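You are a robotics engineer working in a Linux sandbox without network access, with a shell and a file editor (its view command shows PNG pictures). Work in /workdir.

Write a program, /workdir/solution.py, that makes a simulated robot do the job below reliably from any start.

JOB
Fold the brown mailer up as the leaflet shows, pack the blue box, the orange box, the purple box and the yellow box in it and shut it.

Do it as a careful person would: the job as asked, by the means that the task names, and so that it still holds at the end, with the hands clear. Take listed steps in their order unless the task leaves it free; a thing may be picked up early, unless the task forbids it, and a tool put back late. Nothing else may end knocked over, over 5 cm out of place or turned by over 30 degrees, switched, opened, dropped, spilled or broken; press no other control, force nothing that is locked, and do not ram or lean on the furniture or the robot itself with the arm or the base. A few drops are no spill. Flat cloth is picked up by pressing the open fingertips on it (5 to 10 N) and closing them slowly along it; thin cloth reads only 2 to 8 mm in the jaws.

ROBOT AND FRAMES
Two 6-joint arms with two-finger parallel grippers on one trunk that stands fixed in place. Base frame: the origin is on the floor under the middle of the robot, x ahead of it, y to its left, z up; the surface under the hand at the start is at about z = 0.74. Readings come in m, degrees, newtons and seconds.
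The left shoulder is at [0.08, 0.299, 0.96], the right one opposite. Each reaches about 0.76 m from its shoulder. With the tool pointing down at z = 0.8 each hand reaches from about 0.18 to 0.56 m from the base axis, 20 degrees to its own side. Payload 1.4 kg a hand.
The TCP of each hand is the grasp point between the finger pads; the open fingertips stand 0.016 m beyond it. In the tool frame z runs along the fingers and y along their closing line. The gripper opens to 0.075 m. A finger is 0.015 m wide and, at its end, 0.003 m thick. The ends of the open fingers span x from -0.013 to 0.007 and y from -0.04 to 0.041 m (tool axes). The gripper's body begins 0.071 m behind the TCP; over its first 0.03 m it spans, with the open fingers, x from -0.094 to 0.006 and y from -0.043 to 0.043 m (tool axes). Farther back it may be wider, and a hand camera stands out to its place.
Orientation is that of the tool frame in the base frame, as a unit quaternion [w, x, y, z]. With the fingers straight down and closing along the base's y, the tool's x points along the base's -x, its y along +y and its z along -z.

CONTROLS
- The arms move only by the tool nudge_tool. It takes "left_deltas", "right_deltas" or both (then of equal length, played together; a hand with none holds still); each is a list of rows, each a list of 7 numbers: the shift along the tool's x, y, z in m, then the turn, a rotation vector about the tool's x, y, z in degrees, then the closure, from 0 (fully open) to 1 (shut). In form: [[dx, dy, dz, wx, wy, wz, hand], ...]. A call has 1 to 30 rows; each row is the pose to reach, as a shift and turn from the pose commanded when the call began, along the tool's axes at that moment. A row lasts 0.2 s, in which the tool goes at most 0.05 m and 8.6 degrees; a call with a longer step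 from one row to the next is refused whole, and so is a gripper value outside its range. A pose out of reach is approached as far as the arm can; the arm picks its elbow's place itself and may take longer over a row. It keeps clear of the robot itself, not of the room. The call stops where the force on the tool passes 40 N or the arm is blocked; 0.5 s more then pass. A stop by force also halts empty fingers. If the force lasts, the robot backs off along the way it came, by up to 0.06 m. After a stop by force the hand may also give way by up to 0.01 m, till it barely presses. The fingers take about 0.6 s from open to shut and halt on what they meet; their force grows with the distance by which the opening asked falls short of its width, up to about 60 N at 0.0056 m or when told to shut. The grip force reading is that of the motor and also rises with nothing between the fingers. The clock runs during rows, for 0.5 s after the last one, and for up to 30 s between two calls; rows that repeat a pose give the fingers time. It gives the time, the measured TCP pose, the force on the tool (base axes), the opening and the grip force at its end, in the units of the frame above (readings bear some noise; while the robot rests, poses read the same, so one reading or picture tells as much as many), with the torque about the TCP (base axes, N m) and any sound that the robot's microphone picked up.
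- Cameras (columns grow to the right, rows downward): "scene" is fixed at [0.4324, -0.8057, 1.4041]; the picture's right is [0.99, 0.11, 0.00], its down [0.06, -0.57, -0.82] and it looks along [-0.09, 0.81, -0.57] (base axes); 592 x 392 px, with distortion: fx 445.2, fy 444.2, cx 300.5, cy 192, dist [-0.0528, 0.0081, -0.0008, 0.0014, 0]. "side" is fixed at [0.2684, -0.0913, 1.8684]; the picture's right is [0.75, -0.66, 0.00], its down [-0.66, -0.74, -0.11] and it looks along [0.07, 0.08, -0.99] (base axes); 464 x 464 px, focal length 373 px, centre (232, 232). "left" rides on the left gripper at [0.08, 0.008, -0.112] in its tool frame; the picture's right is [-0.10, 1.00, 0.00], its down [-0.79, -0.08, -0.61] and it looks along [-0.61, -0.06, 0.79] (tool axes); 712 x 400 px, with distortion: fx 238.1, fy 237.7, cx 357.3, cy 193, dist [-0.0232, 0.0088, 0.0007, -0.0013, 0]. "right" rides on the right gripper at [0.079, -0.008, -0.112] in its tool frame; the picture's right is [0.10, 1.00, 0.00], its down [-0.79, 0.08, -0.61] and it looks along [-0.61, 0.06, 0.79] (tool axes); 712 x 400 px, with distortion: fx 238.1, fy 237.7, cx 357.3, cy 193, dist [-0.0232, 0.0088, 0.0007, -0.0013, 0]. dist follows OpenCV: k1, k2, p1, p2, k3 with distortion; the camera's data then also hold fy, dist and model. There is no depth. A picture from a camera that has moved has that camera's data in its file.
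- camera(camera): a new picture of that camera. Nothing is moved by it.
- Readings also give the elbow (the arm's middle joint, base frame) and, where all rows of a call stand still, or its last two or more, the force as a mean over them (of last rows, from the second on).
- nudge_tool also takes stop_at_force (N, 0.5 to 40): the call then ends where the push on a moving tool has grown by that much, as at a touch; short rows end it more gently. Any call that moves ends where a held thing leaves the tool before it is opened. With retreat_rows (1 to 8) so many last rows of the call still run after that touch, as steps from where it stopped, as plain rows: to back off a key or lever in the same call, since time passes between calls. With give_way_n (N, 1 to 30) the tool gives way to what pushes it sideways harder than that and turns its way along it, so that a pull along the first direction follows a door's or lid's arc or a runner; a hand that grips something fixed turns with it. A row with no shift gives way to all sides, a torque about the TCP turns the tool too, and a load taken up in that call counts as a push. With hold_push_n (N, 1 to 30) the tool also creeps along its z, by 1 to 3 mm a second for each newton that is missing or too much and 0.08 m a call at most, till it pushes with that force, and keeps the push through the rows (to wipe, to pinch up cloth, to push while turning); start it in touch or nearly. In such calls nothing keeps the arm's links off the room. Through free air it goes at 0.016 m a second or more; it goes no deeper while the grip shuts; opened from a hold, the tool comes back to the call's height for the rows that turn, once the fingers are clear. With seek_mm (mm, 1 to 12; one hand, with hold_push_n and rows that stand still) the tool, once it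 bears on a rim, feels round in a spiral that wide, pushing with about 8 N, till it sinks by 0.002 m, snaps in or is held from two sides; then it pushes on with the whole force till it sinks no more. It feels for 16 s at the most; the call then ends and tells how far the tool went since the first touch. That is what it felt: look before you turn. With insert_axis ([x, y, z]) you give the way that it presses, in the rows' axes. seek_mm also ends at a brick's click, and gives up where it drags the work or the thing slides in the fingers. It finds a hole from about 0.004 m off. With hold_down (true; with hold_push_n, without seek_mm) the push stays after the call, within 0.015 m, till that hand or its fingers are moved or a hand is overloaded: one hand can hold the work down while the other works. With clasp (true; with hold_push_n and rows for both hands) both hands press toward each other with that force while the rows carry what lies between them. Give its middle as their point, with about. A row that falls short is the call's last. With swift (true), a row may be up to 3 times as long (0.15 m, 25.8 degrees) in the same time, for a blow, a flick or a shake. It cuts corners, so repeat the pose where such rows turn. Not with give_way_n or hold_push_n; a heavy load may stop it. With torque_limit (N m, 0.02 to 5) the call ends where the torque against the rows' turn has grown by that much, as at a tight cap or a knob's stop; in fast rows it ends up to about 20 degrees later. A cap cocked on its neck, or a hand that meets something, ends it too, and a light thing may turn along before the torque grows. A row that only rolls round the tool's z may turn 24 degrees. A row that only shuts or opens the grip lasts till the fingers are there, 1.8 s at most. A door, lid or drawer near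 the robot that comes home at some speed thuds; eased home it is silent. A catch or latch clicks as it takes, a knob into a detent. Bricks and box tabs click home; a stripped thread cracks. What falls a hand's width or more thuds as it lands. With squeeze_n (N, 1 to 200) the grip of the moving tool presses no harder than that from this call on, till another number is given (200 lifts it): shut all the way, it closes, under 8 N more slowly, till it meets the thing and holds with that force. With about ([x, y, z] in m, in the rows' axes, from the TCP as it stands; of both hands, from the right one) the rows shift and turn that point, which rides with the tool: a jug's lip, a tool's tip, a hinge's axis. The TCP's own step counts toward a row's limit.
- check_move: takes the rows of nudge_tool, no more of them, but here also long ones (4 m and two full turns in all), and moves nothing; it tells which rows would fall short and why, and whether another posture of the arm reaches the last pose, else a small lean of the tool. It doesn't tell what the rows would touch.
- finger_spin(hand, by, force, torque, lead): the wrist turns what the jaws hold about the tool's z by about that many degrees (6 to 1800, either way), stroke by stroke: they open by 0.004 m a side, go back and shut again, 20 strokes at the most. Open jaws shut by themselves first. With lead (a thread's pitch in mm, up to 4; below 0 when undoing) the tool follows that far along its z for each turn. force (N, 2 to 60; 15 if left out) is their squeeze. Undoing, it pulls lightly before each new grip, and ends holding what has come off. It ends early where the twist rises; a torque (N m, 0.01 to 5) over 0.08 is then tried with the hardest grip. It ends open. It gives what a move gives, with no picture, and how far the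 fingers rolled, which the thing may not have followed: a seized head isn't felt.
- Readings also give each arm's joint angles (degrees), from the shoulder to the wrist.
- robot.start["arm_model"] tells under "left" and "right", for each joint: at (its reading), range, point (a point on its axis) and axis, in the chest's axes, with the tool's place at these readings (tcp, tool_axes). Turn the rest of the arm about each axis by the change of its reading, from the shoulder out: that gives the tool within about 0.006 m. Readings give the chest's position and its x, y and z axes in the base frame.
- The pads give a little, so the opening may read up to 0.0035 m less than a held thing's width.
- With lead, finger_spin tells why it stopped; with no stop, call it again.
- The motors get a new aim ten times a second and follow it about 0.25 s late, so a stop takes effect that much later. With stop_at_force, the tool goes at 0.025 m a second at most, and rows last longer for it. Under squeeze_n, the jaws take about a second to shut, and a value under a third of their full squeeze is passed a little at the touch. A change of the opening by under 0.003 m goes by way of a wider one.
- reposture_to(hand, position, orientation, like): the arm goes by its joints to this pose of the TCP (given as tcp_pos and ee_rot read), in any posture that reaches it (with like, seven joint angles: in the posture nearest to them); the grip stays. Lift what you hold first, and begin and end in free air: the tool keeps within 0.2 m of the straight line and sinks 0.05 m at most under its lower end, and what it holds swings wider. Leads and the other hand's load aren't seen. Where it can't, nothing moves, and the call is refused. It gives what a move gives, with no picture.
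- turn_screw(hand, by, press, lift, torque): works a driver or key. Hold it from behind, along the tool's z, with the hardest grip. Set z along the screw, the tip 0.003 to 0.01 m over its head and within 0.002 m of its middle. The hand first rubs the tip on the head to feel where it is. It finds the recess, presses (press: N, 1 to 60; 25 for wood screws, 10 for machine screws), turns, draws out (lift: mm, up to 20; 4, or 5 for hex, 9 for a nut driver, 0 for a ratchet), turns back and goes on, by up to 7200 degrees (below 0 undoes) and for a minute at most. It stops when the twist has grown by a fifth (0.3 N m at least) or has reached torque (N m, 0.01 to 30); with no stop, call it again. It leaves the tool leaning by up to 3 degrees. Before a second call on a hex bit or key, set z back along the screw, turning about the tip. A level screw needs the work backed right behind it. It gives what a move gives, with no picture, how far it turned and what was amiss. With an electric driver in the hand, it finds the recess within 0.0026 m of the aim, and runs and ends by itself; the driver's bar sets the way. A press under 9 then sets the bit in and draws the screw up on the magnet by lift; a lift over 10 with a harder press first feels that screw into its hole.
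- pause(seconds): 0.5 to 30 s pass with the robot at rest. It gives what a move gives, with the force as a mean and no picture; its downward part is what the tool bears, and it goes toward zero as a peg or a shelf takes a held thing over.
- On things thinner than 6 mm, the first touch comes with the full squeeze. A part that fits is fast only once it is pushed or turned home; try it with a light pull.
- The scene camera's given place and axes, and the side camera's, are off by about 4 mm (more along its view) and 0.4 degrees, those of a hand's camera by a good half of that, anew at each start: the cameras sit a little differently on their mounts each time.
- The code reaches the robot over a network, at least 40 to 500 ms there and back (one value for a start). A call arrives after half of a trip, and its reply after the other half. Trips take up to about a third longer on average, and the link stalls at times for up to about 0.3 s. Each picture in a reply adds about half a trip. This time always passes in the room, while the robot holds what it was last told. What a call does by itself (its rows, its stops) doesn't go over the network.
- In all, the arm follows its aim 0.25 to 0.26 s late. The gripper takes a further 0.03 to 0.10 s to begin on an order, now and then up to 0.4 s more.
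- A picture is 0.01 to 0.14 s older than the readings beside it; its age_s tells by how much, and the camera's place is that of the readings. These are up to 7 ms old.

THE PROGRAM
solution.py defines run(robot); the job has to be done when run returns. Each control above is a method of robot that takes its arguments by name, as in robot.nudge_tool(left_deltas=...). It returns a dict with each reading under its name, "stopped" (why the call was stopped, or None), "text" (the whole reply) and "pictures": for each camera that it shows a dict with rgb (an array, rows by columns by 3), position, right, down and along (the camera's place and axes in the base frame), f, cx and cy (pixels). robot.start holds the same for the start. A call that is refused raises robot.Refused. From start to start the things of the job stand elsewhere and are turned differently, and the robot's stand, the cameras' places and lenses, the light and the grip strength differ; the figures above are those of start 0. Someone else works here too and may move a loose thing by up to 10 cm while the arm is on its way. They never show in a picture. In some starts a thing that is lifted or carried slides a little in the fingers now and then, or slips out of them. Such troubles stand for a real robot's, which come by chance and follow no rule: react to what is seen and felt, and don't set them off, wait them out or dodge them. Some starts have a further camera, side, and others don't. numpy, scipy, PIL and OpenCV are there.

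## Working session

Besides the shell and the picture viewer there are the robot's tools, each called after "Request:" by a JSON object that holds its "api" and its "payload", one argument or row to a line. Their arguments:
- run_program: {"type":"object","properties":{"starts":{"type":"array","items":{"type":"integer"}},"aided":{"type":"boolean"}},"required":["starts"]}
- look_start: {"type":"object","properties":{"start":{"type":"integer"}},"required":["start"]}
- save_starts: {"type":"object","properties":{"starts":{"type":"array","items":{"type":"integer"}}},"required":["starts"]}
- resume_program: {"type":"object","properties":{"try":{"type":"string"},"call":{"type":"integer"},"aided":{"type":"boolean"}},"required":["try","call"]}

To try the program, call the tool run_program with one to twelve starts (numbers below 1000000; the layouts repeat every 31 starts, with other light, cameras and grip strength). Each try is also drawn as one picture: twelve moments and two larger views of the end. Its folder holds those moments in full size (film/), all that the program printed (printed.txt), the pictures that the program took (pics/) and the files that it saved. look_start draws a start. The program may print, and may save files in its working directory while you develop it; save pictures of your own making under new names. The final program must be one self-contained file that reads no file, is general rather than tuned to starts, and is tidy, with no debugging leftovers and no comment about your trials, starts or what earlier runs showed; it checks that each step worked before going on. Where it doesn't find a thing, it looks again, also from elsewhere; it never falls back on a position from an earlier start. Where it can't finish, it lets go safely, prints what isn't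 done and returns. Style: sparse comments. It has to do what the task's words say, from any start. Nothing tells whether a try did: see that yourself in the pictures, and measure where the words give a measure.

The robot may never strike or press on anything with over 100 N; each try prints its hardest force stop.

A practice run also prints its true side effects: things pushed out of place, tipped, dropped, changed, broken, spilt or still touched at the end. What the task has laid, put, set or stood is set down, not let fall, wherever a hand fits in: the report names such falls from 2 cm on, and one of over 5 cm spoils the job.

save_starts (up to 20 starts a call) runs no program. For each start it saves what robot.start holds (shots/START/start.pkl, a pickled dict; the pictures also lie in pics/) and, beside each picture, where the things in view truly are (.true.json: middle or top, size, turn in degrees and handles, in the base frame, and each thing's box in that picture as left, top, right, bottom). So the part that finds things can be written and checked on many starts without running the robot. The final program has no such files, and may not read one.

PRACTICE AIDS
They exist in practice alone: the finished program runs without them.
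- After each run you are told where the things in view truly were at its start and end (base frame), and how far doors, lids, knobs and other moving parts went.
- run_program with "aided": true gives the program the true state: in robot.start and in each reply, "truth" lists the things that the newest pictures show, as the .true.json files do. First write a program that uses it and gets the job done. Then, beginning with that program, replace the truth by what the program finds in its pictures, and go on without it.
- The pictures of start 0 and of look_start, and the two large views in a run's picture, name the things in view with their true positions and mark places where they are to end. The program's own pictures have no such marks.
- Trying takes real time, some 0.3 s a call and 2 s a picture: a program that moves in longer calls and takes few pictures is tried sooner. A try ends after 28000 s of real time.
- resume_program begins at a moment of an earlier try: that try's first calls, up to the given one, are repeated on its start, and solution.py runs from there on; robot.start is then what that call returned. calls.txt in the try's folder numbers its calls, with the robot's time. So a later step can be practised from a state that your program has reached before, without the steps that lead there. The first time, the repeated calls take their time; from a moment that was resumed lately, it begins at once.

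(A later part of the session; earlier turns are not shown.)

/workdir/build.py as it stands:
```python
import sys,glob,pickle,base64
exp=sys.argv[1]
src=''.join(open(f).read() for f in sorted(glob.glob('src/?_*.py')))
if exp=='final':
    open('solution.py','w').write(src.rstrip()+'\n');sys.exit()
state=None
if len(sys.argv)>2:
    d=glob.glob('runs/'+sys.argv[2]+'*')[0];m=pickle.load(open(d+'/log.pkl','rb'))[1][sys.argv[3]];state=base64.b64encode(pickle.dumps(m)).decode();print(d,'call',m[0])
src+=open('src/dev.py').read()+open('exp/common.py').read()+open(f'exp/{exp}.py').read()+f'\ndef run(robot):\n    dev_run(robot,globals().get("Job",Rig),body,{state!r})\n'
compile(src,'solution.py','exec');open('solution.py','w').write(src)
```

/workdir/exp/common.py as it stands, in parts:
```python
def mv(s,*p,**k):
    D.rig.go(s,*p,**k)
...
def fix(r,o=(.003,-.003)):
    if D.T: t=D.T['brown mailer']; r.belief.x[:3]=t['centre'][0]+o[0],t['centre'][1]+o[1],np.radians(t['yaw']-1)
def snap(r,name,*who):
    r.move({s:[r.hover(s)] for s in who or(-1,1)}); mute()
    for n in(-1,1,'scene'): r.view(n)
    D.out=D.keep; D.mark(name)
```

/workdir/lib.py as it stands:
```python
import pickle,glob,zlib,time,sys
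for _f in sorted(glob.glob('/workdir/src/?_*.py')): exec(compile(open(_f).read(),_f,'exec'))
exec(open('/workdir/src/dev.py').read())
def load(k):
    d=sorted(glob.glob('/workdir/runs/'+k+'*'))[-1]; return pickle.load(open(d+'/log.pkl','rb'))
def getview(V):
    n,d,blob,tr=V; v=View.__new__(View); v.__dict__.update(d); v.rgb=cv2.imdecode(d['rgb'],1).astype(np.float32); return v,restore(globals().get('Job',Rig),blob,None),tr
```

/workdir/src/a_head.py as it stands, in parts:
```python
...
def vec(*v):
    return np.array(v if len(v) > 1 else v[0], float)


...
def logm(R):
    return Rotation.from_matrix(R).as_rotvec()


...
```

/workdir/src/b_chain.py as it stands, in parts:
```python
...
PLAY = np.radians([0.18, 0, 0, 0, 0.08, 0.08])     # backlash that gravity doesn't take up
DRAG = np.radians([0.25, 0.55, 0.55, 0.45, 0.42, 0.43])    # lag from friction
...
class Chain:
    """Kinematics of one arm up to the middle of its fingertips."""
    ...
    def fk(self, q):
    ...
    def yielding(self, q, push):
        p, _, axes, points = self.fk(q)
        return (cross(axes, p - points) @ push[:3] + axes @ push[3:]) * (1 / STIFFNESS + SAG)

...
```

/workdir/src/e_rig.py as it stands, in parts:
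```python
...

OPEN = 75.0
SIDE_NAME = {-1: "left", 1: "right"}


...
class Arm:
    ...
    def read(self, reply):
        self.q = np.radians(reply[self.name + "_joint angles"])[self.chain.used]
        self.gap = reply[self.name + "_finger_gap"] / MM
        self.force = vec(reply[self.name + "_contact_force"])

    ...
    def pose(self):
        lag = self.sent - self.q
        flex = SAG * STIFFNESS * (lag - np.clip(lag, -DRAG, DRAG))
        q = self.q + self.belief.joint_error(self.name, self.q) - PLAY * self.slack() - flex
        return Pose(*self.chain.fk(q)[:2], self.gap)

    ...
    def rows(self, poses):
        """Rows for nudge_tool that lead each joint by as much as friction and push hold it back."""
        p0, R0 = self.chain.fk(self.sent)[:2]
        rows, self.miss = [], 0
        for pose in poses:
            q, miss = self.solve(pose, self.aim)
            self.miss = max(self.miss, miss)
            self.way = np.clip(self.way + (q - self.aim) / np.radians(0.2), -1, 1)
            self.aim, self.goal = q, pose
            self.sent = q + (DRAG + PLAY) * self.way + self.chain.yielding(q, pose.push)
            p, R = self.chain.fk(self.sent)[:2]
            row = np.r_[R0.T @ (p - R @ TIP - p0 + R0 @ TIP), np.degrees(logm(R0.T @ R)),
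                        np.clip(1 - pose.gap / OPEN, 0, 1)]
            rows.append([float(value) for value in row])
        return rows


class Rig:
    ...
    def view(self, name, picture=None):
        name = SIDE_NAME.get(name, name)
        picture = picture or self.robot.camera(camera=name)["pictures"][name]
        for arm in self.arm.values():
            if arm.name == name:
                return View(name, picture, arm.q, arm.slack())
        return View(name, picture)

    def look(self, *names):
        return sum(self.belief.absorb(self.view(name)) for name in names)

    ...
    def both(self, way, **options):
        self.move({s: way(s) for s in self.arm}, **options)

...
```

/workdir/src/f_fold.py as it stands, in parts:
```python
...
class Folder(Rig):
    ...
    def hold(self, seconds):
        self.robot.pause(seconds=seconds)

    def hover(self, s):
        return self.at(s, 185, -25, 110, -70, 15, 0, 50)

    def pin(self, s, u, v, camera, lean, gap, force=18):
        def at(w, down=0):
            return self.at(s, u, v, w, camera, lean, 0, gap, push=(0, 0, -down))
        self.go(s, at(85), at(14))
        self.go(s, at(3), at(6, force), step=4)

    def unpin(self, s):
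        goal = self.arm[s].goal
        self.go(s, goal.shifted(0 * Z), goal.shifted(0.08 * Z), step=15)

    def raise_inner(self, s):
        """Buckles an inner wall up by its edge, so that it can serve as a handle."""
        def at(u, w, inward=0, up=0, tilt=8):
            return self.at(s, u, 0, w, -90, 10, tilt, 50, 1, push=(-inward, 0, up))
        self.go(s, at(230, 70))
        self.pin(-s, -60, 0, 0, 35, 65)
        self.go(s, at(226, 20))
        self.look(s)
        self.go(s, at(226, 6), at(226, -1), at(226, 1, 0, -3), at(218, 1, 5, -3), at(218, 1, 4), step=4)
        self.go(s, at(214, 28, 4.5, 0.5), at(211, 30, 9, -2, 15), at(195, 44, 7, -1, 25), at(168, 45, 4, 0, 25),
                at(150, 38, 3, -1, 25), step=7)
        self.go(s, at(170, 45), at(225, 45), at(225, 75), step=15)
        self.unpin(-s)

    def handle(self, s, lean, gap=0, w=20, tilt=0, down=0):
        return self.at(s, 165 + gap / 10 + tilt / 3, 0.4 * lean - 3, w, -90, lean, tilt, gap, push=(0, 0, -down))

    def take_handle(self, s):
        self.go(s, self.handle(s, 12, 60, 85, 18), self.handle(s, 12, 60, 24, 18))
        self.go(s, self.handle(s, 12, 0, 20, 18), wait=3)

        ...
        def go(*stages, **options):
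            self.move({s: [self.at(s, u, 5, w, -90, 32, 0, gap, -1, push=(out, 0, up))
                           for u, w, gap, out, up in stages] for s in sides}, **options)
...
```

```bash
cd /workdir && ./lg 0; ./fm 0 0 900
```

```text
63 R(172 3 77.2)e(0 -2 -3)F(-1 0 -2)g69 M(-5 -3 17 y1) tilt15 li50 lt8 ri58 rt5
64 R(179 1 23.4)e(2 -1 -1)F(-1 0 2)g60 
65 R(172 0 19.7)e(1 -1 0)F(1 1 2)g2 M(0 -11 12 y4) tilt11 ri66
66 L(-180 99 100.7)e(0 -1 1)F(0 -5 0)g0 R(172 -8 32.0)e(1 -4 -2)F(0 3 0)g2 M(0 -16 13 y3) tilt4 ri62 ro2
67 L(-67 225 58.0)e(-19 13 0)F(-5 -5 2)g0 M(15 -7 10 y0) tilt2 B16 BL18 F32 ri60 ro11
68 L(-62 205 94.7)e(-14 17 -3)F(0 4 -2)g0 R(186 -12 21.1)e(15 -14 1)F(4 -8 6)g2 M(16 -18 41 y1) tilt18 L5 rbe2 ri76 ro5
69 R(185 -16 13.8)e(14 -18 -6)F(2 -2 18)g2 M(15 -20 36 y2) tilt14 B22 L3 ri78 rt2
70 L(-48 11 86.2)e(0 1 3)F(-1 2 2)g0 M(13 -24 2 y3) B107 BL113 F33 L6 rbe-1 ri75 ro0 rt-1
71 L(-43 -2 39.3)e(5 -22 12)F(-1 0 10)g0 B139 BL141 L2 lbe-5 rbe-5
72 L(-43 -12 28.9)e(5 -26 13)F(0 6 28)g0 B150 BL152 lbe-30 rbe-30
74 L(-48 106 141.4)e(0 -1 1)F(-1 -6 -1)g0 B98 BL98 L0 lbe-40 rbe-42
75 L(-175 131 134.4)e(0 -1 0)F(1 -3 0)g0 
76 L(-185 -25 110.6)e(0 0 1)F(-1 0 0)g50 
== mark back 79 real 84
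80 R(177 -6 13.0)e(6 -8 -7)F(-1 3 -2)g2 M(4 -2 3 y0) tilt1 ri67 ro2 rt4
81 R(171 -2 21.1)e(0 -3 -2)F(0 -3 0)g2 M(-2 3 8 y0) tilt3 B100 BL100 F31 ri65
82 R(175 -10 8.5)e(4 -11 -12)F(0 0 23)g2 M(3 -3 2 y-1) B97 BL97 F34 ri75 ro-1 rt-0
83 L(34 -129 15.4)e(-1 0 2)F(-3 -1 2)g0 
84 L(38 -26 34.5)e(3 1 5)F(-3 -9 8)g0 F137 lfe-2 rfe-2
85 L(39 -22 28.5)e(4 -3 13)F(-2 -14 16)g0 F146 lfe-22 rfe-22 the left forearm leant on something, up to 20 N
87 L(-59 -110 85.4)e(1 0 0)F(2 1 -1)g0 B95 BL96 F91 the left forearm leant on something, up to 17 N
88 L(-185 -26 108.6)e(0 -1 -1)F(-1 -4 -1)g50 
== mark front 91 real 144
92 R(175 -8 8.1)e(4 -10 -12)F(-1 2 -2)g2 M(3 -1 2 y-1) ri70 rt3
93 R(173 1 20.1)e(2 -1 -3)F(0 3 -1)g2 M(2 8 7 y-2) tilt3 B98 BL99 F88 ri66 ro2
94 R(179 -14 9.0)e(8 -16 -11)F(-1 1 14)g2 M(9 -10 2 y-1) B95 BL96 F91 ri74 ro-1 rt0
95 L(-111 97 23.5)e(0 1 2)F(-1 -1 2)g0 
96 L(-77 36 29.8)e(-1 6 3)F(-3 -3 0)g0 B82 BL82 lbe135
98 L(-153 31 81.4)e(-1 -1 -3)F(0 -1 -2)g0 lbe79
99 L(-109 -99 19.6)e(2 -3 -1)F(-2 -2 2)g0 
100 L(-73 -34 28.0)e(3 -4 1)F(-1 3 0)g0 lfe139
102 L(-153 -32 84.7)e(0 0 0)F(1 2 -2)g0 F88 lfe81
103 L(-187 -26 109.5)e(-2 -1 -1)F(0 -4 -1)g50 
== mark ears-1 106 real 208
107 R(178 1 82.6)e(1 -1 -2)F(1 0 -4)g59 ri58 ro1 rt4
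108 L(-177 0 23.3)e(0 -2 -1)F(0 0 1)g60 M(-3 -3 1 y1) 
109 L(-171 2 23.0)e(0 0 3)F(-2 1 5)g2 M(-1 -5 2 y1) li64
110 L(-171 1 23.4)e(0 -1 3)F(-4 1 26)g2 li72 lo-2 lt1
111 R(111 96 23.1)e(0 0 2)F(1 3 0)g0 
112 R(75 34 30.6)e(-1 4 4)F(2 -2 2)g0 B84 BL85 rbe144
114 R(153 30 81.4)e(1 -2 -3)F(0 -1 -3)g0 rbe84
115 R(109 -97 19.8)e(-2 -1 -1)F(2 -1 2)g0 
116 R(74 -35 27.2)e(-2 -5 0)F(1 1 1)g0 F84 lo-1 lt-1 rfe152
118 R(152 -33 83.7)e(0 -1 -1)F(-1 -2 -2)g0 F82 rfe89
119 R(185 -27 108.6)e(0 -2 -1)F(2 -4 -1)g50 
== mark ears1 122 real 291
123 L(-177 1 84.0)e(0 -1 -1)F(1 0 -2)g60 li50 lt4
== mark ears 123 real 297
124 L(-165 16 28.5)e(0 8 9)F(-2 -2 5)g2 R(169 7 18.9)e(4 -1 -1)F(3 -1 1)g2 M(0 0 2 y0) li80 lt10 ri82 rt8
125 L(-117 12 86.4)e(13 4 10)F(-4 -2 0)g2 R(116 7 80.1)e(-13 -1 4)F(4 -1 -1)g2 M(8 -1 3 y0) li15 lo70 lt3 rbe90 ri-4 ro90 rt0
126 L(-161 9 119.0)e(-3 1 -2)F(-1 -3 -2)g50 R(160 7 119.5)e(2 -1 -1)F(0 -1 -2)g50 M(3 -2 1 y0) BL84 li41 lo34 lt6 rbe84 ri32 ro43 rt4
127 L(-185 -26 109.4)e(0 -1 -1)F(0 -3 0)g50 R(185 -26 110.0)e(0 -1 0)F(1 -3 0)g50 
== mark outers 130 real 323
131 L(-188 4 59.3)e(-3 -1 1)F(1 0 3)g50 R(186 4 57.4)e(1 -1 -1)F(-1 0 2)g50 M(-3 -3 1 y1) 
132 L(-68 0 60.4)e(4 -5 -4)F(-2 -2 4)g60 R(84 9 66.5)e(12 4 2)F(6 -1 6)g60 M(-15 -4 1 y2) B82 lbe90 lfe90 li82 lo90 lt14 rbe109 rfe107 ri68 ro92 rt17
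133 L(-97 -8 18.3)e(-15 -13 -12)F(1 -1 6)g42 R(84 3 32.1)e(2 -2 2)F(-2 -2 7)g40 M(11 -13 1 y-1) F84 lbe79 lfe78 li77 lo41 lt10 rbe89 rfe89 ri110 ro86 rt28
134 L(-100 -8 23.0)e(-16 -13 -4)F(0 1 3)g33 R(94 4 25.2)e(10 -1 -2)F(0 0 1)g28 M(11 -11 2 y-1) F79 lbe81 li69 lo51 lt13 ri122 ro90 rt31 stopped in row 5 (right hand): the held thing left the
135 L(-101 -8 23.3)e(-16 -13 -4)F(0 1 2)g33 R(95 6 26.1)e(11 1 -1)F(-1 1 1)g25  stopped in row 1 (right hand): the held thing left the tool; the commanded pose is now the measured one
136 L(-99 -8 23.3)e(-14 -13 -4)F(-6 -5 6)g33 R(95 7 26.4)e(11 2 -1)F(5 -1 2)g24 ri125
137 L(-99 -7 23.0)e(-9 -12 -4)F(-2 -3 4)g33 R(101 8 26.5)e(11 3 0)F(3 -1 4)g17 li65 lt16 rt41
138 L(-101 -7 22.5)e(-5 -12 -4)F(1 0 3)g33 R(108 8 26.2)e(12 3 -1)F(1 -1 3)g10 li61 lt21 rt51
139 L(-100 -7 22.6)e(1 -12 -4)F(0 0 3)g33 R(110 8 26.4)e(9 3 -1)F(1 1 1)g8 li57 lt26 rt56
140 L(-84 7 87.7)e(-4 2 -2)F(-2 -1 -1)g40 R(85 7 87.8)e(5 2 -2)F(-1 2 -2)g40 M(18 -11 22 y-1) tilt11 li52 lt10 rfe87 ri88 ro78 rt30
141 L(-184 -24 110.4)e(1 1 0)F(1 -2 0)g50 R(184 -25 109.5)e(-1 0 0)F(0 -1 -2)g50 M(5 -13 1 y-1) lfe80 lo46 ri73 ro51 rt26
== mark rolled 144 real 367
== mark end 144 real 367
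```

View /workdir/v/a.png

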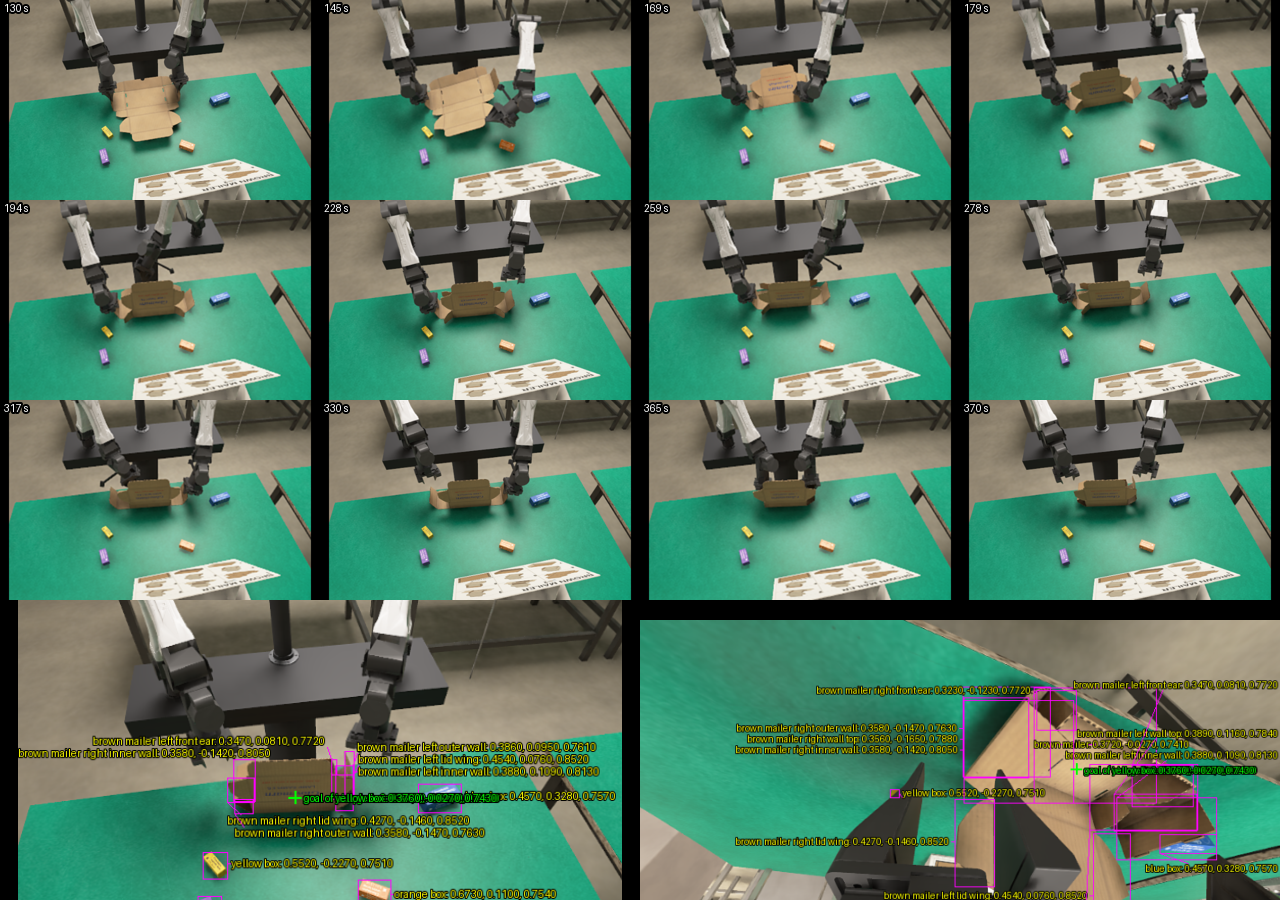

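```bash
cd /workdir && cat > exp/e22.py <<'E'
def body(r):
    fix(r); s=1; E=r.belief.expect
    r.pin(-s,30,0,0,35,65,20)
    def at(u,w,gap,fu=0,fw=0): return r.at(s,u,5,w,-90,25,0,gap,-1,push=(fu,0,fw))
    mv(s,at(180,110,30),at(180,55,30))
    mv(s,at(150,55,30,-1,0),at(135,61,30,-2,-1),at(115,66,30,-3,-1),step=8)
    for p in [(100,69,30,-4,-2),(92,69,30,-7,-5),(88,64,30,-6,-8),(87,59,30,-4,-10),(88,54,30,-2,-11),(89,48,26,0,-11),(89,40,20,0,-10),(89,30,18,0,-8),(92,24,14,0,-8),(95,20,10,0,-8),(97,20,6,0,0)]:
        mv(s,at(*p),step=3)
    mv(s,at(85,22,30),at(85,90,30))
E
python3 dry.py e22 .37 -.02 -95; python3 build.py e22 037 outers
```

```text
16 calls
runs/037_start16 call 130
```

Request:
{"api": "resume_program", "payload": {
  "try": "037_start16",
  "call": 130,
  "aided": true
}}

```text
start 16: the program ran to its end; ended at 380 s after 16 calls; force stops 0; side effects: sm box is still touched; sm box left inner is still touched; sm box flap is still touched; picture: runs/038_start16/film.png
truly, at the start (base frame, m): brown mailer middle [0.4, -0.049, 0.741], turned -89.0 degrees; blue box middle [0.457, 0.328, 0.757], turned 102.0 degrees; brown mailer inside top [0.404, -0.049, 0.743], turned -89.0 degrees; orange box middle [0.673, 0.11, 0.754], turned -122.0 degrees; purple box middle [0.667, -0.241, 0.754], turned -167.0 degrees; yellow box middle [0.552, -0.227, 0.751], turned 33.0 degrees; brown mailer right front ear middle [0.32, -0.175, 0.741], turned to -0.0 degrees (shut 90.0, open 0.0); brown mailer right outer wall middle [0.402, -0.18, 0.741], turned to 0.0 degrees (shut 90.0, open 0.0); brown mailer right wall top middle [0.403, -0.211, 0.741], turned to 0.0 degrees (shut 90.0, open 0.0); brown mailer front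 wall middle [0.316, -0.05, 0.741], turned to -0.0 degrees (shut 90.0, open 0.0); brown mailer right inner wall middle [0.403, -0.241, 0.741], turned to 0.0 degrees (shut 90.0, open 0.0); brown mailer right back ear middle [0.485, -0.172, 0.741], turned to 0.0 degrees (shut 90.0, open 0.0); brown mailer back wall middle [0.484, -0.047, 0.741], turned to -0.0 degrees (shut 90.0, open 0.0); brown mailer left front ear middle [0.315, 0.074, 0.741], turned to -0.0 degrees (shut 90.0, open 0.0); brown mailer left outer wall middle [0.398, 0.082, 0.741], turned to -0.0 degrees (shut 90.0, open 0.0); brown mailer right lid wing middle [0.57, -0.158, 0.741], turned to 0.0 degrees (shut 90.0, open 0.0)
truly, at the end (base frame, m): brown mailer middle [0.382, -0.02, 0.741], turned -95.0 degrees; blue box middle [0.457, 0.328, 0.757], turned 102.0 degrees; brown mailer inside top [0.386, -0.02, 0.743], turned -95.0 degrees; orange box middle [0.673, 0.11, 0.754], turned -122.0 degrees; purple box middle [0.667, -0.241, 0.754], turned -167.0 degrees; yellow box middle [0.552, -0.227, 0.751], turned 33.0 degrees; brown mailer right inner wall middle [0.372, -0.139, 0.808], turned to 73.1 degrees (shut 90.0, open 0.0); brown mailer right wall top middle [0.371, -0.158, 0.788], turned to 15.9 degrees (shut 90.0, open 0.0); brown mailer back wall middle [0.443, -0.025, 0.769], turned to 80.2 degrees (shut 90.0, open 0.0); brown mailer front wall middle [0.322, -0.015, 0.768], turned to 81.7 degrees (shut 90.0, open 0.0); brown mailer right front ear middle [0.338, -0.117, 0.771], turned to 89.0 degrees (shut 90.0, open 0.0); brown mailer left front ear middle [0.354, 0.087, 0.771], turned to 81.3 degrees (shut 90.0, open 0.0); brown mailer left back ear middle [0.427, 0.082, 0.771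], turned to 78.6 degrees (shut 90.0, open 0.0); brown mailer right outer wall middle [0.372, -0.14, 0.763], turned to 51.1 degrees (shut 90.0, open 0.0); brown mailer right back ear middle [0.41, -0.125, 0.772], turned to 84.2 degrees (shut 90.0, open 0.0); brown mailer right lid wing middle [0.45, -0.138, 0.851], turned to 0.2 degrees (shut 90.0, open 0.0)
truly, parts that move: brown mailer right front ear turns from 90 (shut) to 0 (open) degrees: -0 at the start, -43.1 to 151.9 on the way, 89 at the end; brown mailer right outer wall turns from 90 (shut) to 0 (open) degrees: 0 at the start, -1.2 to 92.4 on the way, 51.1 at the end; brown mailer right wall top turns from 90 (shut) to 0 (open) degrees: 0 at the start, -1.4 to 34.2 on the way, 15.9 at the end; brown mailer front wall turns from 90 (shut) to 0 (open) degrees: -0 at the start, -0 to 152.4 on the way, 81.7 at the end; brown mailer right inner wall turns from 90 (shut) to 0 (open) degrees: 0 at the start, -3.5 to 129.7 on the way, 73.1 at the end; brown mailer right back ear turns from 90 (shut) to 0 (open) degrees: 0 at the start, -73.9 to 144.3 on the way, 84.2 at the end; brown mailer back wall turns from 90 (shut) to 0 (open) degrees: -0 at the start, -0 to 160.8 on the way, 80.2 at the end; brown mailer left front ear turns from 90 (shut) to 0 (open) degrees: -0 at the start, -43.1 to 139.6 on the way, 81.3 at the end
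```

```bash
cd /workdir && ./lg 0
```

```text
131 L(-25 12 26.8)e(5 12 13)F(1 0 2)g64 M(-3 -3 3 y1) tilt1 B80 F82 lbe79 lfe81 lo34 lt7 rfe89 ri32 rt4
132 L(-30 2 8.8)e(0 2 3)F(0 3 19)g64 M(-3 -3 1 y1) B79 lo21 ro43
133 R(182 5 57.0)e(2 0 2)F(-1 0 2)g30 rbe84
134 R(104 7 69.1)e(-11 2 3)F(2 0 0)g30 BL78 rbe89 ri40 ro90 rt6
135 R(97 7 68.8)e(-3 2 0)F(6 -1 1)g30 rbe102 rfe106 ri48 ro92 rt10
136 R(62 4 71.4)e(-30 -1 2)F(4 -4 3)g30 rbe93 rfe95 ri70
137 R(59 3 67.8)e(-29 -2 4)F(2 -2 6)g30 ri78 rt14
138 R(61 4 61.4)e(-26 -1 2)F(0 -1 10)g30 rbe88 rfe90 ri109 ro85
139 R(60 3 60.9)e(-28 -2 7)F(-1 -2 13)g30 ri112
140 R(61 4 49.5)e(-28 -1 1)F(-4 1 8)g25 ri130 ro90 rt18
141 R(64 2 39.6)e(-25 -3 0)F(-3 1 7)g19 ri128 rt26
142 R(65 2 31.4)e(-24 -3 1)F(-4 0 7)g18 ri125 rt34
143 R(66 2 25.9)e(-26 -3 2)F(-5 -1 7)g14 
144 R(69 2 23.7)e(-26 -3 4)F(-5 -1 10)g10 rt33
145 R(73 2 21.8)e(-24 -3 2)F(-3 -4 2)g6 
146 R(84 0 86.7)e(-1 -5 -3)F(1 -2 -1)g30 rbe84 ri73 ro51 rt16
== mark end 146 real 59
```

```bash
cd /workdir && cat > exp/e22.py <<'E'
def body(r):
    fix(r,(0,0)); s=1; E=r.belief.expect
    for k in(-1,1): E(('outer',k),40,5); E(('inner',k),35,5)
    r.pin(-s,45,0,-90,28,40,24)
    def at(u,w,tilt,gap,fu=0,fw=0): return r.at(s,u,5,w,-90,28,tilt,gap,1,push=(fu,0,fw))
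    mv(s,at(195,100,50,25),at(195,35,50,25))
    mv(s,at(165,35,50,25,-1,0),at(150,41,50,25,-2,-1),at(130,46,50,25,-2,-1),step=8)
    for p in [(115,47,50,25,-4,-2),(105,47,50,25,-9,-5),(105,47,38,25,-9,-7),(105,47,25,25,-8,-8),(105,47,12,25,-6,-9),(105,45,0,24,-4,-9),(105,37,0,21,-3,-9),(105,29,0,17,-2,-9),(105,22,0,13,-2,-8),(105,18,0,10,-1,-6),(105,18,0,6,0,0)]:
        mv(s,at(*p),step=4,swing=3)
    mv(s,at(115,22,0,30),at(115,90,0,30))
E
python3 dry.py e22 .37 -.02 -95; python3 build.py e22 037 outers
```

```text
2 pin:16 chest 9
5 body:9 Rh:ri 8
6 body:9 chest 35 Rh:ri 5
7 body:9 chest 34 Rh:ri 3
8 body:9 Rh:ri 4
16 calls
runs/037_start16 call 130
```

Request:
{"api": "resume_program", "payload": {
  "try": "037_start16",
  "call": 130,
  "aided": true
}}

```text
start 16: the program ran to its end; ended at 411 s after 24 calls; force stops 0; side effects: sm box is still touched; picture: runs/039_start16/film.png
truly, at the start (base frame, m): brown mailer middle [0.4, -0.049, 0.741], turned -89.0 degrees; blue box middle [0.457, 0.328, 0.757], turned 102.0 degrees; brown mailer inside top [0.404, -0.049, 0.743], turned -89.0 degrees; orange box middle [0.673, 0.11, 0.754], turned -122.0 degrees; purple box middle [0.667, -0.241, 0.754], turned -167.0 degrees; yellow box middle [0.552, -0.227, 0.751], turned 33.0 degrees; brown mailer right front ear middle [0.32, -0.175, 0.741], turned to -0.0 degrees (shut 90.0, open 0.0); brown mailer right outer wall middle [0.402, -0.18, 0.741], turned to 0.0 degrees (shut 90.0, open 0.0); brown mailer right wall top middle [0.403, -0.211, 0.741], turned to 0.0 degrees (shut 90.0, open 0.0); brown mailer front wall middle [0.316, -0.05, 0.741], turned to -0.0 degrees (shut 90.0, open 0.0); brown mailer right inner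 wall middle [0.403, -0.241, 0.741], turned to 0.0 degrees (shut 90.0, open 0.0); brown mailer right back ear middle [0.485, -0.172, 0.741], turned to 0.0 degrees (shut 90.0, open 0.0); brown mailer back wall middle [0.484, -0.047, 0.741], turned to -0.0 degrees (shut 90.0, open 0.0); brown mailer left front ear middle [0.315, 0.074, 0.741], turned to -0.0 degrees (shut 90.0, open 0.0); brown mailer left outer wall middle [0.398, 0.082, 0.741], turned to -0.0 degrees (shut 90.0, open 0.0); brown mailer right lid wing middle [0.57, -0.158, 0.741], turned to 0.0 degrees (shut 90.0, open 0.0)
truly, at the end (base frame, m): brown mailer middle [0.382, -0.018, 0.741], turned -95.0 degrees; blue box middle [0.457, 0.328, 0.757], turned 102.0 degrees; brown mailer inside top [0.386, -0.018, 0.743], turned -95.0 degrees; orange box middle [0.673, 0.11, 0.754], turned -122.0 degrees; purple box middle [0.667, -0.241, 0.754], turned -167.0 degrees; yellow box middle [0.552, -0.227, 0.751], turned 33.0 degrees; brown mailer right inner wall middle [0.373, -0.128, 0.801], turned to 77.1 degrees (shut 90.0, open 0.0); brown mailer front wall middle [0.322, -0.013, 0.768], turned to 82.1 degrees (shut 90.0, open 0.0); brown mailer left front ear middle [0.355, 0.088, 0.771], turned to 81.3 degrees (shut 90.0, open 0.0); brown mailer right wall top middle [0.371, -0.153, 0.79], turned to 31.0 degrees (shut 90.0, open 0.0); brown mailer right front ear middle [0.338, -0.115, 0.771], turned to 88.7 degrees (shut 90.0, open 0.0); brown mailer left back ear middle [0.427, 0.083, 0.77], turned to 78.6 degrees (shut 90.0, open 0.0); brown mailer right lid wing middle [0.442, -0.136, 0.852], turned to 0.2 degrees (shut 90.0, open 0.0); brown mailer left outer wall middle [0.393, 0.108, 0.757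], turned to 33.5 degrees (shut 90.0, open 0.0); brown mailer right outer wall middle [0.372, -0.137, 0.764], turned to 54.4 degrees (shut 90.0, open 0.0); brown mailer back wall middle [0.442, -0.023, 0.769], turned to 83.2 degrees (shut 90.0, open 0.0)
truly, parts that move: brown mailer right front ear turns from 90 (shut) to 0 (open) degrees: -0 at the start, -0 to 136.5 on the way, 88.7 at the end; brown mailer right outer wall turns from 90 (shut) to 0 (open) degrees: 0 at the start, 0 to 94.9 on the way, 54.4 at the end; brown mailer right wall top turns from 90 (shut) to 0 (open) degrees: 0 at the start, 0 to 57.9 on the way, 31 at the end; brown mailer front wall turns from 90 (shut) to 0 (open) degrees: -0 at the start, -0 to 82.1 on the way, 82.1 at the end; brown mailer right inner wall turns from 90 (shut) to 0 (open) degrees: 0 at the start, 0 to 134.2 on the way, 77.1 at the end; brown mailer right back ear turns from 90 (shut) to 0 (open) degrees: 0 at the start, 0 to 146.1 on the way, 89.9 at the end; brown mailer back wall turns from 90 (shut) to 0 (open) degrees: -0 at the start, -0 to 83.3 on the way, 83.2 at the end; brown mailer left front ear turns from 90 (shut) to 0 (open) degrees: -0 at the start, -0 to 81.4 on the way, 81.3 at the end
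```

```bash
cd /workdir && ./lg 0
```

```text
131 L(-42 -3 15.7)e(3 -3 2)F(1 0 1)g40 M(0 0 1 y1) B83 BL84 F82 lbe79 lfe81 li41 lo34 lt6 ri32 rt4
132 L(-44 -4 7.6)e(1 -4 2)F(0 1 24)g40 
133 R(194 4 34.2)e(-1 -1 -1)F(-1 1 1)g25 rbe84 rfe89 ro43
134 R(129 2 46.0)e(-1 -3 0)F(2 -1 -2)g25 rbe89 ri34 ro86
135 R(117 2 45.6)e(2 -3 -1)F(7 -3 5)g25 rbe118 rfe110 ri44 ro93 rt14
136 R(104 2 48.7)e(-1 -3 2)F(13 -1 7)g25 rbe142 rfe132 ri58 ro95 rt10
137 R(104 2 48.0)e(-1 -3 1)F(11 -2 5)g25 rbe146 rfe136 ri76 rt12
138 R(103 2 48.2)e(-2 -3 1)F(11 -1 7)g25 ri88
139 R(104 4 50.7)e(-1 -1 4)F(1 -1 3)g28 rbe144 rfe134 ri96 rt9 stopped in row 6 (right hand): the held thing left the tool; the commanded pose is now the measured one
140 L(-41 4 12.2)e(4 4 6)F(-1 0 6)g40 R(108 3 43.7)e(3 -2 -3)F(2 -2 1)g22 rbe90 rfe90 ri123 ro90 stopped in row 12 (right hand): the held thing left the tool; the commanded pose is now the m
141 L(-48 -3 5.9)e(-3 -3 0)F(2 -1 27)g40 R(105 0 41.9)e(0 -5 -5)F(7 1 5)g17 ri134 rt11
142 R(108 0 42.6)e(3 -5 -2)F(-2 2 1)g28 ri121 rt9 stopped in row 3 (right hand): the held thing left the tool; the commanded pose is now the measured one
143 L(-47 -5 3.3)e(-2 -5 -3)F(-2 -1 26)g40 R(105 -4 36.3)e(0 -9 -9)F(6 1 4)g23 M(-2 0 1 y1) ri134 rt12 the right forearm leant on something, up to 5 N
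144 R(105 -4 35.6)e(0 -9 -1)F(3 0 10)g21 rt16 the right forearm leant on something, up to 5 N
145 R(106 -3 29.4)e(1 -8 0)F(0 -1 0)g17 ri125 rt38 the right forearm leant on something, up to 5 N stopped in row 3 (right hand): the held thing left the tool; the commanded pose is now the 
146 L(-48 -5 3.7)e(-3 -5 -2)F(1 0 27)g40 R(105 -3 26.7)e(0 -8 -2)F(6 -4 8)g17  the left forearm leant on something, up to 7 N
147 R(107 -2 21.9)e(2 -7 0)F(-1 1 -1)g14 ri122 rt50 the right forearm leant on something, up to 5 N stopped in row 3 (right hand): the held thing left the tool; the commanded pose is now the
148 L(-41 4 12.1)e(4 4 6)F(0 0 6)g40 R(107 -2 20.9)e(2 -7 -1)F(1 -1 2)g13  the left forearm leant on something, up to 6 N stopped in row 12 (right hand): the held thing left the tool; the co
149 L(-48 -4 3.4)e(-3 -4 -3)F(1 1 28)g40 R(105 -2 19.7)e(0 -7 -2)F(5 -1 6)g13  the left forearm leant on something, up to 6 N
150 R(108 -1 20.3)e(3 -6 2)F(-1 2 1)g13 ri120 rt56 the right forearm leant on something, up to 6 N stopped in row 2 (right hand): the held thing left the tool; the commanded pose is now the 
151 L(-42 4 12.1)e(3 4 6)F(1 1 5)g40 R(108 0 19.4)e(3 -5 1)F(-1 1 1)g13  the left forearm leant on something, up to 7 N stopped in row 12 (right hand): the held thing left the tool; the comm
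152 L(-45 -5 5.0)e(0 -5 -1)F(0 -2 27)g40 R(106 0 15.5)e(1 -5 -3)F(4 -1 4)g11  the left forearm leant on something, up to 8 N
153 R(104 -1 14.6)e(-1 -6 -3)F(-4 2 0)g8 ri122 rt58 the left forearm leant on something, up to 5 N
154 R(114 2 89.0)e(-1 -3 -1)F(-2 1 -1)g29 ri77 ro54 rt31 the right forearm leant on something, up to 4 N
== mark end 154 real 112
```

```bash
cd /workdir && python3 - <<'E'
p='src/f_fold.py'; s=open(p).read()
a=s.index("    def pin("); b=s.index("    def unpin(")
s=s[:a]+'''    def pin(self, s, u, v, hand, force=18):
        def at(w, down=0):
            return self.at(s, u, v, w, *hand, push=(0, 0, -down))
        self.go(s, at(85), at(14))
        self.go(s, at(3), at(6, force), step=4)

'''+s[b:]
a=s.index("    def raise_inner("); b=s.index("    def take_handle(")
s=s[:a]+'''    def raise_inner(self, s):
        """Lifts an inner wall by its edge, about the outer one of its two creases, to serve as a handle."""
        def at(u, w, inward=0, up=0, tilt=14):
            return self.at(s, u, 0, w, -90, 10, tilt, 30, 1, push=(-inward, 0, up))
        self.go(s, at(230, 70))
        self.pin(-s, -121, 0, (-90, 15, 52))
        self.go(s, at(226, 20))
        self.look(s)
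        self.go(s, at(226, 6), at(226, -1), at(226, 1, 0, -3), at(218, 1, 5, -3), at(218, 1, 4), step=4)
        for p in (at(216, 15, 4.5, 1), at(211, 29, 5, 1), at(201, 41, 5, 0, 22), at(186, 46, 4, 0, 30),
                at(161, 45, 3, 0, 38), at(149, 42, 3, 0, 40)):
            self.go(s, p, step=7)
        self.hold(3)
        self.go(s, at(170, 45, 0, 0, 30), at(205, 48), at(215, 80), step=15)
        self.unpin(-s)

    def handle(self, s, lean, gap=0, w=22, tilt=0, down=0):
        return self.at(s, 159 + gap / 5 + tilt / 3, 0.4 * lean - 3, w, -90, lean, tilt, gap, push=(0, 0, -down))

'''+s[b:]
open(p,'w').write(s)
E
cat > exp/e23.py <<'E'
def body(r):
    E=r.belief.expect
    r.both(lambda s:[r.hover(s)]); r.view('scene')
    for s in(1,-1):
        r.raise_inner(s); E(('top',s),52,5); r.both(lambda s:[r.hover(s)])
    snap(r,'inners')
E
python3 dry.py e23 .387 -.039 -90; python3 build.py e23 013 placed
```

```text
== mark inners
30 calls
runs/013_start16 call 28
```

Request:
{"api": "resume_program", "payload": {
  "try": "013_start16",
  "call": 28,
  "aided": true
}}

```text
start 16: the program ran to its end; ended at 56 s after 5 calls; force stops 0; side effects: sm box right side is still touched; picture: runs/040_start16/film.png
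truly, at the start (base frame, m): brown mailer middle [0.4, -0.049, 0.741], turned -89.0 degrees; blue box middle [0.457, 0.328, 0.757], turned 102.0 degrees; brown mailer inside top [0.404, -0.049, 0.743], turned -89.0 degrees; orange box middle [0.673, 0.11, 0.754], turned -122.0 degrees; purple box middle [0.667, -0.241, 0.754], turned -167.0 degrees; yellow box middle [0.552, -0.227, 0.751], turned 33.0 degrees; brown mailer right front ear middle [0.32, -0.175, 0.741], turned to -0.0 degrees (shut 90.0, open 0.0); brown mailer right outer wall middle [0.402, -0.18, 0.741], turned to 0.0 degrees (shut 90.0, open 0.0); brown mailer right wall top middle [0.403, -0.211, 0.741], turned to 0.0 degrees (shut 90.0, open 0.0); brown mailer front wall middle [0.316, -0.05, 0.741], turned to -0.0 degrees (shut 90.0, open 0.0); brown mailer right inner wall middle [0.403, -0.241, 0.741], turned to 0.0 degrees (shut 90.0, open 0.0); brown mailer right back ear middle [0.485, -0.172, 0.741], turned to 0.0 degrees (shut 90.0, open 0.0); brown mailer back wall middle [0.484, -0.047, 0.741], turned to -0.0 degrees (shut 90.0, open 0.0); brown mailer left front ear middle [0.315, 0.074, 0.741], turned to -0.0 degrees (shut 90.0, open 0.0); brown mailer left outer wall middle [0.398, 0.082, 0.741], turned to -0.0 degrees (shut 90.0, open 0.0); brown mailer right lid wing middle [0.57, -0.158, 0.741], turned to 0.0 degrees (shut 90.0, open 0.0)
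truly, at the end (base frame, m): brown mailer middle [0.383, -0.036, 0.741], turned -89.0 degrees; blue box middle [0.457, 0.328, 0.757], turned 102.0 degrees; brown mailer inside top [0.387, -0.036, 0.743], turned -89.0 degrees; orange box middle [0.673, 0.11, 0.754], turned -122.0 degrees; purple box middle [0.667, -0.241, 0.754], turned -167.0 degrees; yellow box middle [0.552, -0.227, 0.751], turned 33.0 degrees; brown mailer right outer wall middle [0.385, -0.167, 0.741], turned to -0.0 degrees (shut 90.0, open 0.0); brown mailer right wall top middle [0.386, -0.198, 0.742], turned to 0.2 degrees (shut 90.0, open 0.0); brown mailer right front ear middle [0.303, -0.162, 0.742], turned to 0.3 degrees (shut 90.0, open 0.0); brown mailer right inner wall middle [0.386, -0.228, 0.742], turned to -0.0 degrees (shut 90.0, open 0.0); brown mailer right back ear middle [0.468, -0.159, 0.742], turned to 0.3 degrees (shut 90.0, open 0.0); brown mailer front wall middle [0.3, -0.037, 0.742], turned to 0.6 degrees (shut 90.0, open 0.0); brown mailer back wall middle [0.468, -0.035, 0.741], turned to 0.0 degrees (shut 90.0, open 0.0); brown mailer right lid wing middle [0.553, -0.145, 0.742], turned to 0.3 degrees (shut 90.0, open 0.0); brown mailer lid middle [0.55, -0.033, 0.742], turned to 0.0 degrees (shut 90.0, open 0.0); brown mailer left outer wall middle [0.382, 0.095, 0.742], turned to 0.8 degrees (shut 90.0, open 0.0)
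truly, parts that move: brown mailer right front ear turns from 90 (shut) to 0 (open) degrees: -0 at the start, -0 to 0.3 on the way, 0.3 at the end; brown mailer right outer wall turns from 90 (shut) to 0 (open) degrees: 0 at the start, 0 to 0.6 on the way, -0 at the end; brown mailer right wall top turns from 90 (shut) to 0 (open) degrees: 0 at the start, 0 to 0.2 on the way, 0.2 at the end; brown mailer front wall turns from 90 (shut) to 0 (open) degrees: -0 at the start, -0 to 0.6 on the way, 0.6 at the end; brown mailer right inner wall turns from 90 (shut) to 0 (open) degrees: 0 at the start, 0 to 0 on the way, -0 at the end; brown mailer right back ear turns from 90 (shut) to 0 (open) degrees: 0 at the start, 0 to 0.3 on the way, 0.3 at the end; brown mailer back wall turns from 90 (shut) to 0 (open) degrees: -0 at the start, -0 to -0 on the way, 0 at the end; brown mailer left front ear turns from 90 (shut) to 0 (open) degrees: -0 at the start, -0 to 0.1 on the way, 0.1 at the end
```

```bash
cd /workdir && ./lg 0
```

```text
29 L(-187 -25 109.7)e(-2 0 0)F(2 3 0)g50 R(185 -26 108.4)e(0 -1 -2)F(-2 2 -1)g50 M(-3 -4 2 y0) 
   pic#0 scene 
31 R(231 1 70.1)e(1 1 0)F(-1 -4 1)g30 
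32 L(121 -3 13.6)e(0 -3 0)F(-4 -3 3)g0 
33 L(127 0 16.4)e(6 0 10)F(0 0 1)g0  stops so far: 1 stopped in row 20 (left hand): the arm was blocked; the commanded pose is now the measured one
EXC Failed('stopped in row 20 (left hand): the arm was blocked; the commanded pose is now the measured one') [('body', 878), ('raise_inner', 638), ('pin', 627), ('go', 579), ('move', 575)]
== mark end 33 real 17
```

```bash
cd /workdir && cat lib.py | head -20; python3 - <<'E'
from lib import *
import glob
st=pickle.load(open('shots/16/start.pkl','rb'))
ch={s:Chain(st['arm_model'][h],vec(st['chest position']),st['chest axes']) for s,h in SIDE_NAME.items()}
out=[]
for d in sorted(glob.glob('runs/0*')):
    try: log=pickle.load(open(d+'/log.pkl','rb'))[0]
    except Exception: continue
    for e in log:
        if len(e)<6 or e[1]!='nudge_tool': continue
        n,_,kw,r,sa,x=e
        for s,h in SIDE_NAME.items():
            if h+'_deltas' not in kw or s not in sa: continue
            q=np.radians(r[h+'_joint angles'])[ch[s].used]; p,R=ch[s].fk(q)[:2]; p1,R1=ch[s].fk(sa[s][0])[:2]
            out.append((np.linalg.norm(p-p1)*1000,np.degrees(np.linalg.norm(logm(R.T@R1))),np.degrees(abs(q-sa[s][0]).max()),d[5:8],n,h[0],len(kw[h+'_deltas']),str(r['stopped'])[:60]))
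for o in sorted([o for o in out if o[-1]=='None'])[::-1][:8]: print('%.0f %.0f %.0f'%o[:3],*o[3:])
for o in out:
    if 'block' in o[-1]: print('%.0f %.0f %.0f'%o[:3],*o[3:])
E
```

```text
import pickle,glob,zlib,time,sys
for _f in sorted(glob.glob('/workdir/src/?_*.py')): exec(compile(open(_f).read(),_f,'exec'))
exec(open('/workdir/src/dev.py').read())
def load(k):
    d=sorted(glob.glob('/workdir/runs/'+k+'*'))[-1]; return pickle.load(open(d+'/log.pkl','rb'))
def getview(V):
    n,d,blob,tr=V; v=View.__new__(View); v.__dict__.update(d); v.rgb=cv2.imdecode(d['rgb'],1).astype(np.float32); return v,restore(globals().get('Job',Rig),blob,None),trTraceback (most recent call last):
  File "<stdin>", line 10, in <module>
KeyError: 1
```

```bash
cd /workdir && cat > blk.py <<'E'
from lib import *
import glob
st=pickle.load(open('shots/16/start.pkl','rb'))
ch={s:Chain(st['arm_model'][h],vec(st['chest position']),st['chest axes']) for s,h in SIDE_NAME.items()}
out=[]
for d in sorted(glob.glob('runs/0*'))[12:]:
    try: log=pickle.load(open(d+'/log.pkl','rb'))[0]
    except Exception: continue
    for e in log:
        if len(e)<6 or e[1]!='nudge_tool': continue
        n,_,kw,r,sa,x=e
        for s,h in SIDE_NAME.items():
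            if h+'_deltas' not in kw or s not in sa: continue
            q=np.radians(r[h+'_joint angles'])[ch[s].used]; p,R=ch[s].fk(q)[:2]; p1,R1=ch[s].fk(sa[s][0])[:2]
            out.append((np.linalg.norm(p-p1)*1000,np.degrees(np.linalg.norm(logm(R.T@R1))),np.degrees(abs(q-sa[s][0]).max()),d[5:8],n,h[0],len(kw[h+'_deltas']),str(r['stopped'])[:60]))
for o in sorted([o for o in out if o[-1]=='None'])[::-1][:8]: print('%.0f %.0f %.0f'%o[:3],*o[3:])
for o in out:
    if 'block' in o[-1]: print('%.0f %.0f %.0f'%o[:3],*o[3:])
E
python3 blk.py
```

```text
164 30 13 020 41 r 2 None
151 27 11 020 48 l 3 None
148 27 12 020 40 r 2 None
143 25 15 037 72 l 14 None
133 23 11 030 72 r 17 None
131 20 8 021 36 r 15 None
129 23 10 020 39 r 2 None
128 20 8 021 48 r 18 None
127 21 10 021 52 r 15 stopped in row 14 (right hand): the arm was blocked (hand on
122 18 9 021 76 r 15 stopped in row 10 (right hand): the arm was blocked (hand on
98 18 11 023 46 l 3 stopped in row 3 (left hand): the arm was blocked (hand on s
176 30 19 040 33 l 20 stopped in row 20 (left hand): the arm was blocked; the comm
```

```bash
cd /workdir && python3 - <<'E'
p='src/e_rig.py'; s=open(p).read()
s=s.replace("""            self.sent = q + (DRAG + PLAY) * self.way + self.chain.yielding(q, pose.push)
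""","""            lead = self.chain.yielding(q, pose.push)
            self.sent = q + (DRAG + PLAY) * self.way + lead / max(1, abs(lead).max() / MOST_LEAD)
""").replace('OPEN = 75.0\n','OPEN = 75.0\nMOST_LEAD = np.radians(12.5)\n')
open(p,'w').write(s)
E
sed -i 's/self.pin(-s, -121, 0, (-90, 15, 52))/self.pin(-s, -123, 0, (-90, 10, 42), 15)/' src/f_fold.py
python3 dry.py e23 .387 -.039 -90; python3 build.py e23 013 placed
```

```text
== mark inners
30 calls
runs/013_start16 call 28
```

Request:
{"api": "resume_program", "payload": {
  "try": "013_start16",
  "call": 28,
  "aided": true
}}

```text
start 16: the program ran to its end; ended at 55 s after 5 calls; force stops 0; side effects: sm box right side is still touched; picture: runs/041_start16/film.png
truly, at the start (base frame, m): brown mailer middle [0.4, -0.049, 0.741], turned -89.0 degrees; blue box middle [0.457, 0.328, 0.757], turned 102.0 degrees; brown mailer inside top [0.404, -0.049, 0.743], turned -89.0 degrees; orange box middle [0.673, 0.11, 0.754], turned -122.0 degrees; purple box middle [0.667, -0.241, 0.754], turned -167.0 degrees; yellow box middle [0.552, -0.227, 0.751], turned 33.0 degrees; brown mailer right front ear middle [0.32, -0.175, 0.741], turned to -0.0 degrees (shut 90.0, open 0.0); brown mailer right outer wall middle [0.402, -0.18, 0.741], turned to 0.0 degrees (shut 90.0, open 0.0); brown mailer right wall top middle [0.403, -0.211, 0.741], turned to 0.0 degrees (shut 90.0, open 0.0); brown mailer front wall middle [0.316, -0.05, 0.741], turned to -0.0 degrees (shut 90.0, open 0.0); brown mailer right inner wall middle [0.403, -0.241, 0.741], turned to 0.0 degrees (shut 90.0, open 0.0); brown mailer right back ear middle [0.485, -0.172, 0.741], turned to 0.0 degrees (shut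 90.0, open 0.0); brown mailer back wall middle [0.484, -0.047, 0.741], turned to -0.0 degrees (shut 90.0, open 0.0); brown mailer left front ear middle [0.315, 0.074, 0.741], turned to -0.0 degrees (shut 90.0, open 0.0); brown mailer left outer wall middle [0.398, 0.082, 0.741], turned to -0.0 degrees (shut 90.0, open 0.0); brown mailer right lid wing middle [0.57, -0.158, 0.741], turned to 0.0 degrees (shut 90.0, open 0.0)
truly, at the end (base frame, m): brown mailer middle [0.383, -0.036, 0.742], turned -89.0 degrees; blue box middle [0.457, 0.328, 0.757], turned 102.0 degrees; brown mailer inside top [0.387, -0.036, 0.743], turned -89.0 degrees; orange box middle [0.673, 0.11, 0.754], turned -122.0 degrees; purple box middle [0.667, -0.241, 0.754], turned -167.0 degrees; yellow box middle [0.552, -0.227, 0.751], turned 33.0 degrees; brown mailer right outer wall middle [0.385, -0.167, 0.742], turned to -0.0 degrees (shut 90.0, open 0.0); brown mailer right wall top middle [0.386, -0.198, 0.742], turned to 0.1 degrees (shut 90.0, open 0.0); brown mailer right front ear middle [0.303, -0.162, 0.742], turned to 0.3 degrees (shut 90.0, open 0.0); brown mailer right inner wall middle [0.386, -0.228, 0.742], turned to -0.0 degrees (shut 90.0, open 0.0); brown mailer right back ear middle [0.468, -0.159, 0.742], turned to 0.3 degrees (shut 90.0, open 0.0); brown mailer front wall middle [0.3, -0.037, 0.742], turned to 0.6 degrees (shut 90.0, open 0.0); brown mailer back wall middle [0.468, -0.035, 0.742], turned to -0.0 degrees (shut 90.0, open 0.0); brown mailer right lid wing middle [0.553, -0.146, 0.742], turned to 0.3 degrees (shut 90.0, open 0.0); brown mailer lid middle [0.55, -0.033, 0.742], turned to 0.0 degrees (shut 90.0, open 0.0); brown mailer left outer wall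 middle [0.382, 0.095, 0.742], turned to 0.8 degrees (shut 90.0, open 0.0)
truly, parts that move: brown mailer right front ear turns from 90 (shut) to 0 (open) degrees: -0 at the start, -0 to 0.3 on the way, 0.3 at the end; brown mailer right outer wall turns from 90 (shut) to 0 (open) degrees: 0 at the start, 0 to 0 on the way, -0 at the end; brown mailer right wall top turns from 90 (shut) to 0 (open) degrees: 0 at the start, 0 to 0.1 on the way, 0.1 at the end; brown mailer front wall turns from 90 (shut) to 0 (open) degrees: -0 at the start, -0 to 0.6 on the way, 0.6 at the end; brown mailer right inner wall turns from 90 (shut) to 0 (open) degrees: 0 at the start, 0 to 0 on the way, -0 at the end; brown mailer right back ear turns from 90 (shut) to 0 (open) degrees: 0 at the start, 0 to 0.3 on the way, 0.3 at the end; brown mailer back wall turns from 90 (shut) to 0 (open) degrees: -0 at the start, -0 to -0 on the way, -0 at the end; brown mailer left front ear turns from 90 (shut) to 0 (open) degrees: -0 at the start, -0 to 0.1 on the way, 0.1 at the end
```

```bash
cd /workdir && ./lg 0
```

```text
29 L(-187 -25 109.7)e(-2 0 0)F(2 3 0)g50 R(185 -26 108.4)e(0 -1 -2)F(-1 1 0)g50 M(-3 -4 2 y0) 
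   pic#0 scene 
31 R(231 1 70.1)e(1 1 0)F(0 -4 0)g30 
32 L(124 -3 13.9)e(1 -3 0)F(-2 -2 2)g0 
33 L(129 0 14.5)e(6 0 8)F(2 1 1)g0  stops so far: 1 stopped in row 16 (left hand): the arm was blocked; the commanded pose is now the measured one
EXC Failed('stopped in row 16 (left hand): the arm was blocked; the commanded pose is now the measured one') [('body', 880), ('raise_inner', 640), ('pin', 629), ('go', 581), ('move', 577)]
== mark end 33 real 14
```

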